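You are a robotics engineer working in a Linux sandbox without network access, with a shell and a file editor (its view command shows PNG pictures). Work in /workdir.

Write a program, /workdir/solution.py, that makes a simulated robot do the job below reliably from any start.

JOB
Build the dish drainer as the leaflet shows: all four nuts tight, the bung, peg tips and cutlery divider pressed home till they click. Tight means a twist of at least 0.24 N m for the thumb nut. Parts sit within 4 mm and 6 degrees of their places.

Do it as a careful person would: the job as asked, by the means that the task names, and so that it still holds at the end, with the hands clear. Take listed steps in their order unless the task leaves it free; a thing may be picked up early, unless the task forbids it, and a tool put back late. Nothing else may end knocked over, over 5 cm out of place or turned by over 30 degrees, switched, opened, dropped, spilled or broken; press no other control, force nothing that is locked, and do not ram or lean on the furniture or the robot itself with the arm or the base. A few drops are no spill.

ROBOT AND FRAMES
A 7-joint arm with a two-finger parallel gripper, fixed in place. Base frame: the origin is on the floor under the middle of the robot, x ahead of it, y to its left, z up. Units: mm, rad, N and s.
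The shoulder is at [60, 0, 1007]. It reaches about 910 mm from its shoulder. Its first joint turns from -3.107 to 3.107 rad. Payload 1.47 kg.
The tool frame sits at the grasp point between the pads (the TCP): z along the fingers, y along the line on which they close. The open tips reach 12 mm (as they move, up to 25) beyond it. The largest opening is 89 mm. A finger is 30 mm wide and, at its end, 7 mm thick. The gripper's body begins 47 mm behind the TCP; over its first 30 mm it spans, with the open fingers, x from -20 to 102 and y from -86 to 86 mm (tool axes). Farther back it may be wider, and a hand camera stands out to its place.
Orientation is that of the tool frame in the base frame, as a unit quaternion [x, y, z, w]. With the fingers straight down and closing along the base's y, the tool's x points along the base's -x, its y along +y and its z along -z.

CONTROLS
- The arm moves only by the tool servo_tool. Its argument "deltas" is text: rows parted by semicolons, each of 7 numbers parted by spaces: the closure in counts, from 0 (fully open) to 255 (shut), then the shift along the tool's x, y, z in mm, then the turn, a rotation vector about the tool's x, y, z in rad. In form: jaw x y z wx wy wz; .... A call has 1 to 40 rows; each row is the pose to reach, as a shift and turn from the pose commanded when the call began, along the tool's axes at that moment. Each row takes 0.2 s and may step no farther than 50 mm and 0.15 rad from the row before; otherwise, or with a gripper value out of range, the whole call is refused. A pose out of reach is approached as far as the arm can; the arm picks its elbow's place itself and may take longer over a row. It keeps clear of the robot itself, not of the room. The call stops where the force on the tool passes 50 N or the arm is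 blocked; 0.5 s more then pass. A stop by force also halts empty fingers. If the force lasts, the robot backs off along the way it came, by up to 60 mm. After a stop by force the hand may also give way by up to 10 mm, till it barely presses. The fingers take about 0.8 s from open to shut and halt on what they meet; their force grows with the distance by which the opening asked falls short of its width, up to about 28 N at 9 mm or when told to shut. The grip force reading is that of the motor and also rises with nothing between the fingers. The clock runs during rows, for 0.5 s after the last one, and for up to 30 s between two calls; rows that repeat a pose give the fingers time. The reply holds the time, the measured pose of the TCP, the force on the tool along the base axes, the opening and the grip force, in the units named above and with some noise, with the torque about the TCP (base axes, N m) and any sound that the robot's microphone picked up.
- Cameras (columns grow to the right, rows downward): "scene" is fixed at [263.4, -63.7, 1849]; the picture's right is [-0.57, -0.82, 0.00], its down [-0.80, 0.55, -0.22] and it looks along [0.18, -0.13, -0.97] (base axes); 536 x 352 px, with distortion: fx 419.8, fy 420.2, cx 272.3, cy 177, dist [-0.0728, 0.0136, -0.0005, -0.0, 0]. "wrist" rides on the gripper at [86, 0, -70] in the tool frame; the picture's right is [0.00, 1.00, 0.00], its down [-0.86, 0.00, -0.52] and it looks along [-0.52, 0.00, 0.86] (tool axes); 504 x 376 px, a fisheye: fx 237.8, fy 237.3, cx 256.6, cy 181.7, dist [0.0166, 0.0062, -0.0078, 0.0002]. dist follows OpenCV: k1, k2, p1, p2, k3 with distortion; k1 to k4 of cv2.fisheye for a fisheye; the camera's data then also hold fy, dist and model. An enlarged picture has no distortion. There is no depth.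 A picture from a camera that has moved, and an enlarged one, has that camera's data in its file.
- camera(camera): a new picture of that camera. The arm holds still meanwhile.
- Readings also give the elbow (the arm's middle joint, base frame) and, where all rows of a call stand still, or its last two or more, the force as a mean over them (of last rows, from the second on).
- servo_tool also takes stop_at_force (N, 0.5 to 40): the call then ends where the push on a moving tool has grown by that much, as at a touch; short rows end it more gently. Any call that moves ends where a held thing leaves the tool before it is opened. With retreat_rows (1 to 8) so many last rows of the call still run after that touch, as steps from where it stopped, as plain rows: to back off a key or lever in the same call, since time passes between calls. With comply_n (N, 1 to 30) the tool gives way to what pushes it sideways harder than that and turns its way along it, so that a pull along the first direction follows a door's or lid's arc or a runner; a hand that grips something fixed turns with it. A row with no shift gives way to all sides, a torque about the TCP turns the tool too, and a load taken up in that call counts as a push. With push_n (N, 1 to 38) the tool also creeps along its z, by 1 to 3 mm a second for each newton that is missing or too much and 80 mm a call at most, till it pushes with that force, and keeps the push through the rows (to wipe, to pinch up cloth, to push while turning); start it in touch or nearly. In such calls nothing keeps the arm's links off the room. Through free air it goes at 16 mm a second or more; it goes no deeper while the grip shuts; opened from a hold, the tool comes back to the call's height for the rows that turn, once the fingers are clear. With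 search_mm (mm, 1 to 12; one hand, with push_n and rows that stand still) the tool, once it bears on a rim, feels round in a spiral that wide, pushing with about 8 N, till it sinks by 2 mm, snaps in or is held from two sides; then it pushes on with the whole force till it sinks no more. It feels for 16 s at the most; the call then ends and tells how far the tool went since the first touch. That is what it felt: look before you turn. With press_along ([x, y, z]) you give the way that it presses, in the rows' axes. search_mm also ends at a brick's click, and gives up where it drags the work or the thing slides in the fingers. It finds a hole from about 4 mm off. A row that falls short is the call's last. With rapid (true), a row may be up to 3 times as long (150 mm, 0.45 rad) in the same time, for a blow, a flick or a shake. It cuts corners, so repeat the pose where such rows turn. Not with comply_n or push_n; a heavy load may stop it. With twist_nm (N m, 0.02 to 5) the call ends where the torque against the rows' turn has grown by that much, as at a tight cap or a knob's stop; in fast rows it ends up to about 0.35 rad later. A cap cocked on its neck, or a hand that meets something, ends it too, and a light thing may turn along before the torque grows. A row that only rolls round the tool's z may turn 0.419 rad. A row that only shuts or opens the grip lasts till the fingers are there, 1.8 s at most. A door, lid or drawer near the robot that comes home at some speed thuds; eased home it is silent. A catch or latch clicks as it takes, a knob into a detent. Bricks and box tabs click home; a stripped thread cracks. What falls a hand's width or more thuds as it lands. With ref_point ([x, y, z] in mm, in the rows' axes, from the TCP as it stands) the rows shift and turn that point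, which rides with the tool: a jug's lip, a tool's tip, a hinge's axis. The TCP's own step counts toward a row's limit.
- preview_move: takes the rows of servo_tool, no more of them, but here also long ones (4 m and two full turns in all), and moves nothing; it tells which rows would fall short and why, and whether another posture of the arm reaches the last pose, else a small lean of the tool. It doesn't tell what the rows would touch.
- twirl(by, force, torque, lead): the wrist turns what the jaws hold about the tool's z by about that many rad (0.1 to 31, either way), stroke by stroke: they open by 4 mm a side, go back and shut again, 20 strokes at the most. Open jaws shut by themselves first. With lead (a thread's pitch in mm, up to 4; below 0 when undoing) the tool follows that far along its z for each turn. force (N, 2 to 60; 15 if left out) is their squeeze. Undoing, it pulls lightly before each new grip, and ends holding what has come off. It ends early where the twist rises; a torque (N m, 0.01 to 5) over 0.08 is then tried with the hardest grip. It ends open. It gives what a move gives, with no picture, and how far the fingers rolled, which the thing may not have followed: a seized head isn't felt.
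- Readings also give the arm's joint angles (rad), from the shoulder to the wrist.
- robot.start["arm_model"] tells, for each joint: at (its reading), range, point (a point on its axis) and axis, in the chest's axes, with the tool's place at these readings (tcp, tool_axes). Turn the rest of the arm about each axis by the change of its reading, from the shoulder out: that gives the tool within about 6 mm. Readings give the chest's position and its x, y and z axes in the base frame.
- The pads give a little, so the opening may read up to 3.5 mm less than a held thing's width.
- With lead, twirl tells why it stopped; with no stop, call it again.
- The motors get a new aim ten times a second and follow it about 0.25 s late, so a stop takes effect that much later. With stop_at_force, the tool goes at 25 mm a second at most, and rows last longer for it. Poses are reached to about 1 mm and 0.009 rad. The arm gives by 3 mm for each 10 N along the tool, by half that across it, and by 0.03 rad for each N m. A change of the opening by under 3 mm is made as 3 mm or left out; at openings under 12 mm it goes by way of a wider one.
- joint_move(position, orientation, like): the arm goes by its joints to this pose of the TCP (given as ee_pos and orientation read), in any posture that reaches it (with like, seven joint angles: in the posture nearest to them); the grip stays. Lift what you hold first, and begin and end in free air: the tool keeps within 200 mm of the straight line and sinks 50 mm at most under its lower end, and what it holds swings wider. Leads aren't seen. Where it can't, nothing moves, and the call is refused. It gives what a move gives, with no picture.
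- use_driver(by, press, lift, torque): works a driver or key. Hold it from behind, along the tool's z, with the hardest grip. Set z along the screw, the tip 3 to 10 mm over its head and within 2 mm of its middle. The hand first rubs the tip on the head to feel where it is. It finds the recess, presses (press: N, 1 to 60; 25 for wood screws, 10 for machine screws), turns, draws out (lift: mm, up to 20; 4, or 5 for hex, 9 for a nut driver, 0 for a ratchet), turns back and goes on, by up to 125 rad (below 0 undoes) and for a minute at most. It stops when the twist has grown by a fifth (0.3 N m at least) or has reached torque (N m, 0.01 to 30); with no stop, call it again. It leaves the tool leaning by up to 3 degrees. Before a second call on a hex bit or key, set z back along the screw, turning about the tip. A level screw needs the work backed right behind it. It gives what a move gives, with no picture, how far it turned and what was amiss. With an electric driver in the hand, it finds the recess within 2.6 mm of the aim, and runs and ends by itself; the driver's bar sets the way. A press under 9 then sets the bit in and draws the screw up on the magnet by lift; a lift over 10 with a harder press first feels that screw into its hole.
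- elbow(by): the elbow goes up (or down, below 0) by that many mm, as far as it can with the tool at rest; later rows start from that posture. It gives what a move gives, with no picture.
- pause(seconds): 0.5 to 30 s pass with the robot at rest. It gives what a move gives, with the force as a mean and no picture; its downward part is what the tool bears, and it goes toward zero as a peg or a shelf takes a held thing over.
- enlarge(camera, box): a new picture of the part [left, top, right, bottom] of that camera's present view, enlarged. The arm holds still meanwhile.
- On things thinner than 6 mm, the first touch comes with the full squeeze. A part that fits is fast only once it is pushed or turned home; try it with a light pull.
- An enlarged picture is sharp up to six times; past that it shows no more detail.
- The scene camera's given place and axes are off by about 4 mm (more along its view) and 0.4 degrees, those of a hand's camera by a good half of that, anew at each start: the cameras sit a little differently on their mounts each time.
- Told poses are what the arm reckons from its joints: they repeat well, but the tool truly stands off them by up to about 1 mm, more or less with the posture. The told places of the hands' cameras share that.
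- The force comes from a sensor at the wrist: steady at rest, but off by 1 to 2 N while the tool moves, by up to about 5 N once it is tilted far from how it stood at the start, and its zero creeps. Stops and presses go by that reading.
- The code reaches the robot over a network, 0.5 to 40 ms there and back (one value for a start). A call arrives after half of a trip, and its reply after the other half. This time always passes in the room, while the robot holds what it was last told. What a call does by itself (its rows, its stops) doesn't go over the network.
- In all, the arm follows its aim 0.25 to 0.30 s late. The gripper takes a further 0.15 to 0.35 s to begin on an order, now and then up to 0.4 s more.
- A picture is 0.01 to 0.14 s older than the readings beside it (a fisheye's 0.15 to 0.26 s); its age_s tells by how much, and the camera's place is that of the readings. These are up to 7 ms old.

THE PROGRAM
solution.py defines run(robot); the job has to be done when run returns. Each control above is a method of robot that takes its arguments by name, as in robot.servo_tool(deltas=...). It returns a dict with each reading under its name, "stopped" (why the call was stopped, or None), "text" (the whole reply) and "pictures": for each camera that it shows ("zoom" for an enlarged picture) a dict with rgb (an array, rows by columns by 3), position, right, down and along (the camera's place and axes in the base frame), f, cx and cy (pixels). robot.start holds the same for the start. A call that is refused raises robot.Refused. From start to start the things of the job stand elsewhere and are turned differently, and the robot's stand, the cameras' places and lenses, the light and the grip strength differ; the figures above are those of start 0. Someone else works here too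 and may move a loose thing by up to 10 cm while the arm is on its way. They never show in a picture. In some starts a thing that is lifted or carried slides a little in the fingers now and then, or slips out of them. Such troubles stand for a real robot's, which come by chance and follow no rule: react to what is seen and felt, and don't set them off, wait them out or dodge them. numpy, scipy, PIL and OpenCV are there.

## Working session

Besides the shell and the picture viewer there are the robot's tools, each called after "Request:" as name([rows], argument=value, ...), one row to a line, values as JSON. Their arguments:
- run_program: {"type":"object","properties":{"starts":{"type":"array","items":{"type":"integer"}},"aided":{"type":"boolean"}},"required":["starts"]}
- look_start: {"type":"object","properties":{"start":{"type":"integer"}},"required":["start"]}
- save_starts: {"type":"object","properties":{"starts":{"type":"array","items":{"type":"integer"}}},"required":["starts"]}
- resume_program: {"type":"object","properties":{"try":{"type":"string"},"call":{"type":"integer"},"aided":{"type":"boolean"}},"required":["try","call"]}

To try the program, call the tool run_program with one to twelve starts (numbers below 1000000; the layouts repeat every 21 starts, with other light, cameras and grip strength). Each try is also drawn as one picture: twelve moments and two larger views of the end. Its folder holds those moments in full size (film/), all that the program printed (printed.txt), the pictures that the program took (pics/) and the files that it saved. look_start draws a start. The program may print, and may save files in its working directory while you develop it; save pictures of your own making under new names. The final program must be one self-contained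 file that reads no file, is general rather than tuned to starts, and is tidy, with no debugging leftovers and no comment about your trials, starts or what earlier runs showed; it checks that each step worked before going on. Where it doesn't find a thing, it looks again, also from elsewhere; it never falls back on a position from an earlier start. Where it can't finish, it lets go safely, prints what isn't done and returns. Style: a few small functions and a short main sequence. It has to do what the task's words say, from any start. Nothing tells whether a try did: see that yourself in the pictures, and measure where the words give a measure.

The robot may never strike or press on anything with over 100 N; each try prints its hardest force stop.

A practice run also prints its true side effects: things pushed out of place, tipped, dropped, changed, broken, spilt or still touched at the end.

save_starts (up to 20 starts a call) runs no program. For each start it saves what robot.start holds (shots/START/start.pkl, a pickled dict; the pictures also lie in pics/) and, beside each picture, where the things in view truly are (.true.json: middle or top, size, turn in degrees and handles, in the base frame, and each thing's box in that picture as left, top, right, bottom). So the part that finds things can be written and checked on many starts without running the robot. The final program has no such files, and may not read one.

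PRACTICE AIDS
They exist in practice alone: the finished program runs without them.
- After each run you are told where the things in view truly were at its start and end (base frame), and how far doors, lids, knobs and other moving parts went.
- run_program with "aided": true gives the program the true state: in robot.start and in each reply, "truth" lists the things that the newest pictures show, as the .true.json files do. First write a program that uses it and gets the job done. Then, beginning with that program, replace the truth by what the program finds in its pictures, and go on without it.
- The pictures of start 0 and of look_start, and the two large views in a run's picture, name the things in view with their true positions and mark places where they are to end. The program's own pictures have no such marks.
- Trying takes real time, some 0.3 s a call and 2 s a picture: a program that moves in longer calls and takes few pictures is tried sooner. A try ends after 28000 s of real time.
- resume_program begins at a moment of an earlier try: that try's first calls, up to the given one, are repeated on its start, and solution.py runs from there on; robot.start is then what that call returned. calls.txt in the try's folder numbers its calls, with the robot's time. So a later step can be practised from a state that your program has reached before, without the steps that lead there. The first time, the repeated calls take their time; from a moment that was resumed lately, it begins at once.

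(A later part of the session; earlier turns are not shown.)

Request:
run_program(starts=[84,85,86,87,88,89,90,91,92,93])

```text
start 84: the program ran to its end; ended at 1171 s after 757 calls; force stops 0; side effects: none; picture: runs/045_start84/film.png
truly, at the start (base frame, mm): dish drainer base middle [542.0, -187.0, 761.0], turned -86.0 degrees; bamboo rail middle [521.0, 47.0, 749.0], turned 11.0 degrees; bamboo rail middle [595.0, 145.0, 749.0], turned 177.0 degrees; plate hoop middle [491.0, -449.0, 795.0], turned -91.0 degrees; plate hoop middle [490.0, -485.0, 795.0], turned -91.0 degrees; plate hoop middle [489.0, -521.0, 795.0], turned -91.0 degrees; plate hoop middle [489.0, -553.0, 795.0], turned -91.0 degrees; plate hoop middle [488.0, -593.0, 795.0], turned -91.0 degrees; glass peg middle [590.0, -461.0, 801.0], turned -91.0 degrees; glass peg middle [589.0, -521.0, 801.0], turned -91.0 degrees; glass peg middle [588.0, -581.0, 801.0], turned -91.0 degrees; cutlery cup middle [586.0, 233.0, 790.0], turned -13.0 degrees; drain bung middle [273.0, -30.0, 753.0], turned 136.0 degrees; thumb nut middle [339.0, -70.0, 748.0], turned -116.0 degrees; thumb nut middle [330.0, -369.0, 748.0], turned -27.0 degrees; thumb nut middle [328.0, -174.0, 748.0], turned -103.0 degrees
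truly, at the end (base frame, mm): dish drainer base middle [541.0, -187.0, 761.0], turned -86.0 degrees; bamboo rail middle [554.0, -186.0, 762.0], turned -86.0 degrees; bamboo rail middle [464.0, -193.0, 762.0], turned -86.0 degrees; plate hoop middle [507.0, -156.0, 804.0], turned -86.0 degrees; plate hoop middle [504.0, -115.0, 804.0], turned -86.0 degrees; plate hoop middle [509.0, -191.0, 804.0], turned -86.0 degrees; plate hoop middle [512.0, -225.0, 804.0], turned 94.0 degrees; plate hoop middle [514.0, -259.0, 804.0], turned 94.0 degrees; glass peg middle [607.0, -64.0, 810.0], turned -40.0 degrees; glass peg middle [612.0, -135.0, 810.0], turned -101.0 degrees; glass peg middle [618.0, -207.0, 810.0], turned -101.0 degrees; cutlery cup middle [623.0, -286.0, 803.0], turned -84.0 degrees; drain bung middle [510.0, -207.0, 767.0], turned 126.0 degrees; thumb nut middle [455.0, -73.0, 779.0], turned -118.0 degrees; thumb nut middle [472.0, -312.0, 779.0], turned -16.0 degrees; thumb nut middle [544.0, -66.0, 779.0], turned -90.0 degrees

start 85: the program ran to its end; ended at 1111 s after 726 calls; force stops 0; side effects: none; picture: runs/045_start85/film.png
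truly, at the start (base frame, mm): dish drainer base middle [427.0, 306.0, 761.0], turned -52.0 degrees; bamboo rail middle [324.0, 508.0, 749.0], turned 40.0 degrees; bamboo rail middle [270.0, 563.0, 749.0], turned 36.0 degrees; plate hoop middle [600.0, 113.0, 795.0], turned -50.0 degrees; plate hoop middle [623.0, 85.0, 795.0], turned -50.0 degrees; plate hoop middle [647.0, 58.0, 795.0], turned -50.0 degrees; plate hoop middle [667.0, 34.0, 795.0], turned -50.0 degrees; plate hoop middle [693.0, 3.0, 795.0], turned -50.0 degrees; glass peg middle [683.0, 170.0, 801.0], turned -50.0 degrees; glass peg middle [721.0, 124.0, 801.0], turned -50.0 degrees; glass peg middle [760.0, 79.0, 801.0], turned -50.0 degrees; cutlery cup middle [256.0, 673.0, 790.0], turned 19.0 degrees; drain bung middle [432.0, 63.0, 753.0], turned 75.0 degrees; thumb nut middle [168.0, 429.0, 748.0], turned -139.0 degrees; thumb nut middle [78.0, 457.0, 748.0], turned 83.0 degrees; thumb nut middle [516.0, -21.0, 748.0], turned 11.0 degrees
truly, at the end (base frame, mm): dish drainer base middle [426.0, 305.0, 761.0], turned -52.0 degrees; bamboo rail middle [435.0, 312.0, 762.0], turned 128.0 degrees; bamboo rail middle [365.0, 257.0, 762.0], turned 128.0 degrees; plate hoop middle [399.0, 286.0, 804.0], turned -52.0 degrees; plate hoop middle [378.0, 313.0, 804.0], turned -52.0 degrees; plate hoop middle [445.0, 228.0, 804.0], turned -52.0 degrees; plate hoop middle [422.0, 256.0, 804.0], turned -52.0 degrees; plate hoop middle [356.0, 341.0, 804.0], turned -52.0 degrees; glass peg middle [413.0, 444.0, 810.0], turned 23.0 degrees; glass peg middle [457.0, 387.0, 810.0], turned 53.0 degrees; glass peg middle [501.0, 330.0, 810.0], turned -22.0 degrees; cutlery cup middle [549.0, 268.0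, 803.0], turned -63.0 degrees; drain bung middle [411.0, 271.0, 767.0], turned 128.0 degrees; thumb nut middle [362.0, 407.0, 779.0], turned -167.0 degrees; thumb nut middle [291.0, 351.0, 779.0], turned 38.0 degrees; thumb nut middle [510.0, 218.0, 779.0], turned 43.0 degrees

start 86: the program ran to its end; ended at 1239 s after 775 calls; force stops 0; side effects: none; picture: runs/045_start86/film.png
truly, at the start (base frame, mm): dish drainer base middle [530.0, -153.0, 761.0], turned -86.0 degrees; bamboo rail middle [523.0, 65.0, 749.0], turned 179.0 degrees; bamboo rail middle [529.0, 131.0, 749.0], turned 3.0 degrees; plate hoop middle [482.0, -431.0, 795.0], turned -84.0 degrees; plate hoop middle [486.0, -466.0, 795.0], turned -84.0 degrees; plate hoop middle [490.0, -502.0, 795.0], turned -84.0 degrees; plate hoop middle [493.0, -533.0, 795.0], turned -84.0 degrees; plate hoop middle [497.0, -574.0, 795.0], turned -84.0 degrees; glass peg middle [583.0, -430.0, 801.0], turned -84.0 degrees; glass peg middle [589.0, -489.0, 801.0], turned -84.0 degrees; glass peg middle [595.0, -549.0, 801.0], turned -84.0 degrees; cutlery cup middle [505.0, 305.0, 790.0], turned -157.0 degrees; drain bung middle [373.0, -148.0, 753.0], turned -84.0 degrees; thumb nut middle [314.0, 155.0, 748.0], turned -136.0 degrees; thumb nut middle [365.0, -434.0, 748.0], turned -35.0 degrees; thumb nut middle [359.0, -265.0, 748.0], turned 164.0 degrees
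truly, at the end (base frame, mm): dish drainer base middle [529.0, -154.0, 761.0], turned -86.0 degrees; bamboo rail middle [452.0, -159.0, 762.0], turned 94.0 degrees; bamboo rail middle [542.0, -153.0, 762.0], turned 94.0 degrees; plate hoop middle [495.0, -120.0, 804.0], turned -86.0 degrees; plate hoop middle [492.0, -84.0, 804.0], turned -86.0 degrees; plate hoop middle [497.0, -156.0, 804.0], turned -86.0 degrees; plate hoop middle [499.0, -192.0, 804.0], turned -86.0 degrees; plate hoop middle [502.0, -226.0, 804.0], turned 94.0 degrees; glass peg middle [595.0, -30.0, 810.0], turned -25.0 degrees; glass peg middle [601.0, -102.0, 810.0], turned -86.0 degrees; glass peg middle [606.0, -174.0, 810.0], turned -101.0 degrees; cutlery cup middle [611.0, -253.0, 803.0], turned 127.0 degrees; drain bung middle [498.0, -174.0, 767.0], turned -94.0 degrees; thumb nut middle [443.0, -40.0, 779.0], turned 178.0 degrees; thumb nut middle [550.0, -273.0, 779.0], turned 113.0 degrees; thumb nut middle [533.0, -33.0, 779.0], turned -155.0 degrees
trying again: the rail is not as it was
trying again: the rail slipped out of the fingers
trying again: the arm did not get to its goal
trying again: the hoop has moved in the fingers
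trying again: the hoop has moved in the fingers
trying again: the hoop did not go in
trying again: the hoop did not go in
trying again: the hoop has moved in the fingers
trying again: the hoop did not go in

start 87: the program ran to its end; ended at 1109 s after 717 calls; force stops 0; side effects: none; picture: runs/045_start87/film.png
truly, at the start (base frame, mm): dish drainer base middle [506.0, 443.0, 761.0], turned -48.0 degrees; bamboo rail middle [330.0, 550.0, 749.0], turned 45.0 degrees; bamboo rail middle [273.0, 573.0, 749.0], turned 43.0 degrees; plate hoop middle [658.0, 183.0, 795.0], turned -37.0 degrees; plate hoop middle [687.0, 161.0, 795.0], turned -37.0 degrees; plate hoop middle [715.0, 139.0, 795.0], turned -37.0 degrees; plate hoop middle [740.0, 120.0, 795.0], turned -37.0 degrees; plate hoop middle [773.0, 96.0, 795.0], turned -37.0 degrees; glass peg middle [726.0, 256.0, 801.0], turned -37.0 degrees; glass peg middle [774.0, 220.0, 801.0], turned -37.0 degrees; glass peg middle [822.0, 184.0, 801.0], turned -37.0 degrees; cutlery cup middle [74.0, 697.0, 790.0], turned 0.0 degrees; drain bung middle [633.0, 38.0, 753.0], turned -166.0 degrees; thumb nut middle [424.0, 267.0, 748.0], turned -132.0 degrees; thumb nut middle [278.0, 382.0, 748.0], turned 55.0 degrees; thumb nut middle [344.0, 386.0, 748.0], turned 173.0 degrees
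truly, at the end (base frame, mm): dish drainer base middle [506.0, 443.0, 761.0], turned -48.0 degrees; bamboo rail middle [449.0, 390.0, 762.0], turned 132.0 degrees; bamboo rail middle [515.0, 451.0, 762.0], turned 132.0 degrees; plate hoop middle [459.0, 447.0, 804.0], turned -48.0 degrees; plate hoop middle [434.0, 474.0, 804.0], turned -48.0 degrees; plate hoop middle [484.0, 419.0, 804.0], turned -48.0 degrees; plate hoop middle [509.0, 392.0, 804.0], turned -48.0 degrees; plate hoop middle [530.0, 368.0, 804.0], turned 133.0 degrees; glass peg middle [482.0, 580.0, 810.0], turned 13.0 degrees; glass peg middle [530.0, 527.0, 810.0], turned 13.0 degrees; glass peg middle [579.0, 474.0, 810.0], turned 12.0 degrees; cutlery cup middle [632.0, 414.0, 803.0], turned -93.0 degrees; drain bung middle [494.0, 407.0, 767.0], turned -4.0 degrees; thumb nut middle [596.0, 362.0, 779.0], turned -126.0 degrees; thumb nut middle [434.0, 539.0, 779.0], turned 43.0 degrees; thumb nut middle [368.0, 479.0, 779.0], turned 178.0 degrees

start 88: the program ran to its end; ended at 1116 s after 698 calls; force stops 0; side effects: none; picture: runs/045_start88/film.png
truly, at the start (base frame, mm): dish drainer base middle [417.0, 325.0, 761.0], turned -45.0 degrees; bamboo rail middle [307.0, 674.0, 749.0], turned 39.0 degrees; bamboo rail middle [233.0, 434.0, 749.0], turned 42.0 degrees; plate hoop middle [605.0, 106.0, 795.0], turned -47.0 degrees; plate hoop middle [629.0, 79.0, 795.0], turned -47.0 degrees; plate hoop middle [654.0, 53.0, 795.0], turned -47.0 degrees; plate hoop middle [675.0, 30.0, 795.0], turned -47.0 degrees; plate hoop middle [703.0, 0.0, 795.0], turned -47.0 degrees; glass peg middle [685.0, 167.0, 801.0], turned -47.0 degrees; glass peg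 middle [726.0, 123.0, 801.0], turned -47.0 degrees; glass peg middle [766.0, 78.0, 801.0], turned -47.0 degrees; cutlery cup middle [57.0, 452.0, 790.0], turned -100.0 degrees; drain bung middle [487.0, 9.0, 753.0], turned 157.0 degrees; thumb nut middle [392.0, 99.0, 748.0], turned -83.0 degrees; thumb nut middle [194.0, 472.0, 748.0], turned -46.0 degrees; thumb nut middle [477.0, 98.0, 748.0], turned -50.0 degrees
truly, at the end (base frame, mm): dish drainer base middle [417.0, 325.0, 761.0], turned -46.0 degrees; bamboo rail middle [361.0, 271.0, 762.0], turned -46.0 degrees; bamboo rail middle [426.0, 333.0, 762.0], turned 134.0 degrees; plate hoop middle [394.0, 302.0, 804.0], turned -46.0 degrees; plate hoop middle [369.0, 328.0, 804.0], turned -45.0 degrees; plate hoop middle [443.0, 250.0, 804.0], turned -46.0 degrees; plate hoop middle [419.0, 276.0, 804.0], turned -46.0 degrees; plate hoop middle [343.0, 353.0, 804.0], turned -46.0 degrees; glass peg middle [438.0, 410.0, 810.0], turned 29.0 degrees; glass peg middle [388.0, 461.0, 810.0], turned 29.0 degrees; glass peg middle [488.0, 359.0, 810.0], turned -16.0 degrees; cutlery cup middle [544.0, 302.0, 803.0], turned 153.0 degrees; drain bung middle [406.0, 289.0, 767.0], turned -143.0 degrees; thumb nut middle [509.0, 247.0, 779.0], turned -75.0 degrees; thumb nut middle [341.0, 419.0, 779.0], turned -68.0 degrees; thumb nut middle [445.0, 184.0, 779.0], turned -58.0 degrees

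start 89: the program ran to its end; ended at 1142 s after 731 calls; force stops 0; side effects: none; picture: runs/045_start89/film.png
truly, at the start (base frame, mm): dish drainer base middle [534.0, 296.0, 761.0], turned -52.0 degrees; bamboo rail middle [308.0, 372.0, 749.0], turned 52.0 degrees; bamboo rail middle [269.0, 431.0, 749.0], turned 46.0 degrees; plate hoop middle [618.0, 64.0, 795.0], turned -49.0 degrees; plate hoop middle [642.0, 37.0, 795.0], turned -49.0 degrees; plate hoop middle [665.0, 9.0, 795.0], turned -49.0 degrees; plate hoop middle [686.0, -14.0, 795.0], turned -49.0 degrees; plate hoop middle [712.0, -45.0, 795.0], turned -49.0 degrees; glass peg middle [700.0, 122.0, 801.0], turned -49.0 degrees; glass peg middle [739.0, 76.0, 801.0], turned -49.0 degrees; glass peg middle [779.0, 31.0, 801.0], turned -49.0 degrees; cutlery cup middle [327.0, 584.0, 790.0], turned -145.0 degrees; drain bung middle [463.0, 73.0, 753.0], turned -95.0 degrees; thumb nut middle [176.0, 435.0, 748.0], turned -132.0 degrees; thumb nut middle [393.0, 163.0, 748.0], turned -83.0 degrees; thumb nut middle [574.0, -64.0, 748.0], turned -113.0 degrees
truly, at the end (base frame, mm): dish drainer base middle [533.0, 296.0, 761.0], turned -52.0 degrees; bamboo rail middle [543.0, 304.0, 762.0], turned -52.0 degrees; bamboo rail middle [472.0, 248.0, 762.0], turned -52.0 degrees; plate hoop middle [510.0, 274.0, 804.0], turned -52.0 degrees; plate hoop middle [487.0, 303.0, 804.0], turned -52.0 degrees; plate hoop middle [553.0, 220.0, 804.0], turned -52.0 degrees; plate hoop middle [530.0, 248.0, 804.0], turned -52.0 degrees; plate hoop middle [463.0, 333.0, 804.0], turned -52.0 degrees; glass peg middle [563.0, 379.0, 810.0], turned 23.0 degrees; glass peg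 middle [519.0, 435.0, 810.0], turned 8.0 degrees; glass peg middle [608.0, 322.0, 810.0], turned -7.0 degrees; cutlery cup middle [658.0, 260.0, 803.0], turned 149.0 degrees; drain bung middle [519.0, 261.0, 767.0], turned -87.0 degrees; thumb nut middle [398.0, 342.0, 779.0], turned -175.0 degrees; thumb nut middle [617.0, 209.0, 779.0], turned -95.0 degrees; thumb nut middle [547.0, 154.0, 779.0], turned 36.0 degrees

start 90: the program ran to its end; ended at 1143 s after 739 calls; force stops 0; side effects: none; picture: runs/045_start90/film.png
truly, at the start (base frame, mm): dish drainer base middle [537.0, 259.0, 761.0], turned -44.0 degrees; bamboo rail middle [450.0, 519.0, 749.0], turned -129.0 degrees; bamboo rail middle [313.0, 483.0, 749.0], turned 50.0 degrees; plate hoop middle [681.0, 90.0, 795.0], turned -43.0 degrees; plate hoop middle [707.0, 65.0, 795.0], turned -43.0 degrees; plate hoop middle [733.0, 41.0, 795.0], turned -43.0 degrees; plate hoop middle [756.0, 19.0, 795.0], turned -43.0 degrees; plate hoop middle [786.0, -9.0, 795.0], turned -43.0 degrees; glass peg middle [757.0, 156.0, 801.0], turned -43.0 degrees; glass peg middle [800.0, 115.0, 801.0], turned -43.0 degrees; glass peg middle [844.0, 74.0, 801.0], turned -43.0 degrees; cutlery cup middle [158.0, 619.0, 790.0], turned 95.0 degrees; drain bung middle [401.0, 130.0, 753.0], turned -14.0 degrees; thumb nut middle [340.0, 355.0, 748.0], turned -57.0 degrees; thumb nut middle [269.0, 223.0, 748.0], turned -62.0 degrees; thumb nut middle [629.0, -38.0, 748.0], turned 162.0 degrees
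truly, at the end (base frame, mm): dish drainer base middle [537.0, 258.0, 761.0], turned -44.0 degrees; bamboo rail middle [545.0, 267.0, 762.0], turned 136.0 degrees; bamboo rail middle [483.0, 202.0, 762.0], turned -44.0 degrees; plate hoop middle [488.0, 259.0, 804.0], turned -44.0 degrees; plate hoop middle [463.0, 284.0, 804.0], turned -44.0 degrees; plate hoop middle [514.0, 234.0, 804.0], turned -44.0 degrees; plate hoop middle [540.0, 209.0, 804.0], turned 136.0 degrees; plate hoop middle [566.0, 184.0, 804.0], turned 136.0 degrees; glass peg middle [503.0, 393.0, 810.0], turned 1.0 degrees; glass peg middle [555.0, 344.0, 810.0], turned -59.0 degrees; glass peg middle [607.0, 293.0, 810.0], turned 16.0 degrees; cutlery cup middle [666.0, 239.0, 803.0], turned 5.0 degrees; drain bung middle [527.0, 222.0, 767.0], turned 2.0 degrees; thumb nut middle [459.0, 350.0, 779.0], turned -63.0 degrees; thumb nut middle [396.0, 285.0, 779.0], turned -69.0 degrees; thumb nut middle [569.0, 119.0, 779.0], turned -68.0 degrees

start 91: the program ran to its end; ended at 1103 s after 723 calls; force stops 0; side effects: none; picture: runs/045_start91/film.png
truly, at the start (base frame, mm): dish drainer base middle [414.0, 364.0, 761.0], turned -42.0 degrees; bamboo rail middle [262.0, 492.0, 749.0], turned 42.0 degrees; bamboo rail middle [217.0, 519.0, 749.0], turned 43.0 degrees; plate hoop middle [649.0, 217.0, 795.0], turned -47.0 degrees; plate hoop middle [674.0, 191.0, 795.0], turned -47.0 degrees; plate hoop middle [699.0, 165.0, 795.0], turned -47.0 degrees; plate hoop middle [721.0, 142.0, 795.0], turned -47.0 degrees; plate hoop middle [749.0, 113.0, 795.0], turned -47.0 degrees; glass peg middle [729.0, 279.0, 801.0], turned -47.0 degrees; glass peg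 middle [770.0, 235.0, 801.0], turned -47.0 degrees; glass peg middle [811.0, 192.0, 801.0], turned -47.0 degrees; cutlery cup middle [179.0, 670.0, 790.0], turned 63.0 degrees; drain bung middle [609.0, 270.0, 753.0], turned 49.0 degrees; thumb nut middle [213.0, 267.0, 748.0], turned 35.0 degrees; thumb nut middle [430.0, 113.0, 748.0], turned 34.0 degrees; thumb nut middle [257.0, 229.0, 748.0], turned 137.0 degrees
truly, at the end (base frame, mm): dish drainer base middle [414.0, 363.0, 761.0], turned -42.0 degrees; bamboo rail middle [361.0, 305.0, 762.0], turned -42.0 degrees; bamboo rail middle [422.0, 372.0, 762.0], turned -42.0 degrees; plate hoop middle [365.0, 363.0, 804.0], turned -42.0 degrees; plate hoop middle [338.0, 387.0, 804.0], turned -42.0 degrees; plate hoop middle [391.0, 339.0, 804.0], turned -42.0 degrees; plate hoop middle [445.0, 290.0, 804.0], turned -42.0 degrees; plate hoop middle [419.0, 314.0, 804.0], turned -42.0 degrees; glass peg middle [377.0, 497.0, 810.0], turned 3.0 degrees; glass peg middle [430.0, 449.0, 810.0], turned 18.0 degrees; glass peg middle [483.0, 401.0, 810.0], turned 3.0 degrees; cutlery cup middle [542.0, 348.0, 803.0], turned -25.0 degrees; drain bung middle [405.0, 327.0, 767.0], turned -38.0 degrees; thumb nut middle [273.0, 386.0, 779.0], turned 31.0 degrees; thumb nut middle [511.0, 291.0, 779.0], turned 43.0 degrees; thumb nut middle [333.0, 453.0, 779.0], turned 147.0 degrees
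trying again: the rail did not go in

start 92: the program ran to its end; ended at 1297 s after 845 calls; force stops 0; side effects: none; picture: runs/045_start92/film.png
truly, at the start (base frame, mm): dish drainer base middle [459.0, -183.0, 761.0], turned -89.0 degrees; bamboo rail middle [422.0, 5.0, 749.0], turned 0.0 degrees; bamboo rail middle [531.0, 55.0, 749.0], turned -175.0 degrees; plate hoop middle [416.0, -448.0, 795.0], turned -92.0 degrees; plate hoop middle [414.0, -484.0, 795.0], turned -92.0 degrees; plate hoop middle [413.0, -520.0, 795.0], turned -92.0 degrees; plate hoop middle [411.0, -551.0, 795.0], turned -92.0 degrees; plate hoop middle [410.0, -592.0, 795.0], turned -92.0 degrees; glass peg middle [515.0, -462.0, 801.0], turned -92.0 degrees; glass peg middle [513.0, -522.0, 801.0], turned -92.0 degrees; glass peg middle [510.0, -582.0, 801.0], turned -92.0 degrees; cutlery cup middle [473.0, 187.0, 790.0], turned 100.0 degrees; drain bung middle [239.0, -481.0, 753.0], turned -88.0 degrees; thumb nut middle [259.0, -314.0, 748.0], turned -94.0 degrees; thumb nut middle [294.0, 73.0, 748.0], turned 115.0 degrees; thumb nut middle [237.0, -234.0, 748.0], turned 104.0 degrees
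truly, at the end (base frame, mm): dish drainer base middle [458.0, -183.0, 761.0], turned -89.0 degrees; bamboo rail middle [381.0, -184.0, 762.0], turned -89.0 degrees; bamboo rail middle [471.0, -183.0, 762.0], turned 91.0 degrees; plate hoop middle [425.0, -148.0, 804.0], turned -89.0 degrees; plate hoop middle [424.0, -112.0, 804.0], turned -89.0 degrees; plate hoop middle [428.0, -256.0, 804.0], turned -89.0 degrees; plate hoop middle [427.0, -217.0, 804.0], turned -89.0 degrees; plate hoop middle [426.0, -184.0, 804.0], turned -89.0 degrees; glass peg middle [530.0, -63.0, 810.0], turned -44.0 degrees; glass peg middle [532.0, -135.0, 810.0], turned -74.0 degrees; glass peg middle [534.0, -207.0, 810.0], turned -89.0 degrees; cutlery cup middle [536.0, -287.0, 803.0], turned 12.0 degrees; drain bung middle [426.0, -201.0, 767.0], turned -42.0 degrees; thumb nut middle [473.0, -302.0, 779.0], turned -70.0 degrees; thumb nut middle [378.0, -64.0, 779.0], turned 79.0 degrees; thumb nut middle [468.0, -62.0, 779.0], turned 127.0 degrees
trying again: the nut did not go in
trying again: the hoop has moved in the fingers
trying again: the hoop did not go in
trying again: the hoop did not go in
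trying again: the hoop did not go in
trying again: the hoop did not go in
trying again: the hoop did not go in
trying again: the hoop did not go in
trying again: the hoop did not go in

start 93: the program ran to its end; ended at 1091 s after 715 calls; force stops 0; side effects: none; picture: runs/045_start93/film.png
truly, at the start (base frame, mm): dish drainer base middle [527.0, 320.0, 761.0], turned -49.0 degrees; bamboo rail middle [382.0, 463.0, 749.0], turned 47.0 degrees; bamboo rail middle [277.0, 471.0, 749.0], turned 38.0 degrees; plate hoop middle [623.0, 65.0, 795.0], turned -37.0 degrees; plate hoop middle [652.0, 44.0, 795.0], turned -37.0 degrees; plate hoop middle [680.0, 22.0, 795.0], turned -37.0 degrees; plate hoop middle [705.0, 3.0, 795.0], turned -37.0 degrees; plate hoop middle [738.0, -21.0, 795.0], turned -37.0 degrees; glass peg middle [691.0, 139.0, 801.0], turned -37.0 degrees; glass peg middle [739.0, 103.0, 801.0], turned -37.0 degrees; glass peg middle [787.0, 67.0, 801.0], turned -37.0 degrees; cutlery cup middle [191.0, 528.0, 790.0], turned 0.0 degrees; drain bung middle [609.0, -80.0, 753.0], turned 54.0 degrees; thumb nut middle [291.0, 281.0, 748.0], turned 80.0 degrees; thumb nut middle [459.0, 148.0, 748.0], turned -115.0 degrees; thumb nut middle [509.0, 82.0, 748.0], turned 56.0 degrees
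truly, at the end (base frame, mm): dish drainer base middle [527.0, 319.0, 761.0], turned -49.0 degrees; bamboo rail middle [535.0, 327.0, 762.0], turned -49.0 degrees; bamboo rail middle [468.0, 268.0, 762.0], turned -49.0 degrees; plate hoop middle [503.0, 296.0, 804.0], turned -49.0 degrees; plate hoop middle [478.0, 324.0, 804.0], turned -49.0 degrees; plate hoop middle [550.0, 243.0, 804.0], turned -49.0 degrees; plate hoop middle [526.0, 270.0, 804.0], turned -49.0 degrees; plate hoop middle [454.0, 351.0, 804.0], turned -49.0 degrees; glass peg middle [505.0, 456.0, 810.0], turned 12.0 degrees; glass peg middle [553.0, 403.0, 810.0], turned -33.0 degrees; glass peg middle [600.0, 349.0, 810.0], turned -4.0 degrees; cutlery cup middle [653.0, 289.0, 803.0], turned -92.0 degrees; drain bung middle [514.0, 283.0, 767.0], turned -160.0 degrees; thumb nut middle [456.0, 417.0, 779.0], turned 115.0 degrees; thumb nut middle [548.0, 177.0, 779.0], turned -127.0 degrees; thumb nut middle [615.0, 237.0, 779.0], turned 18.0 degrees
```

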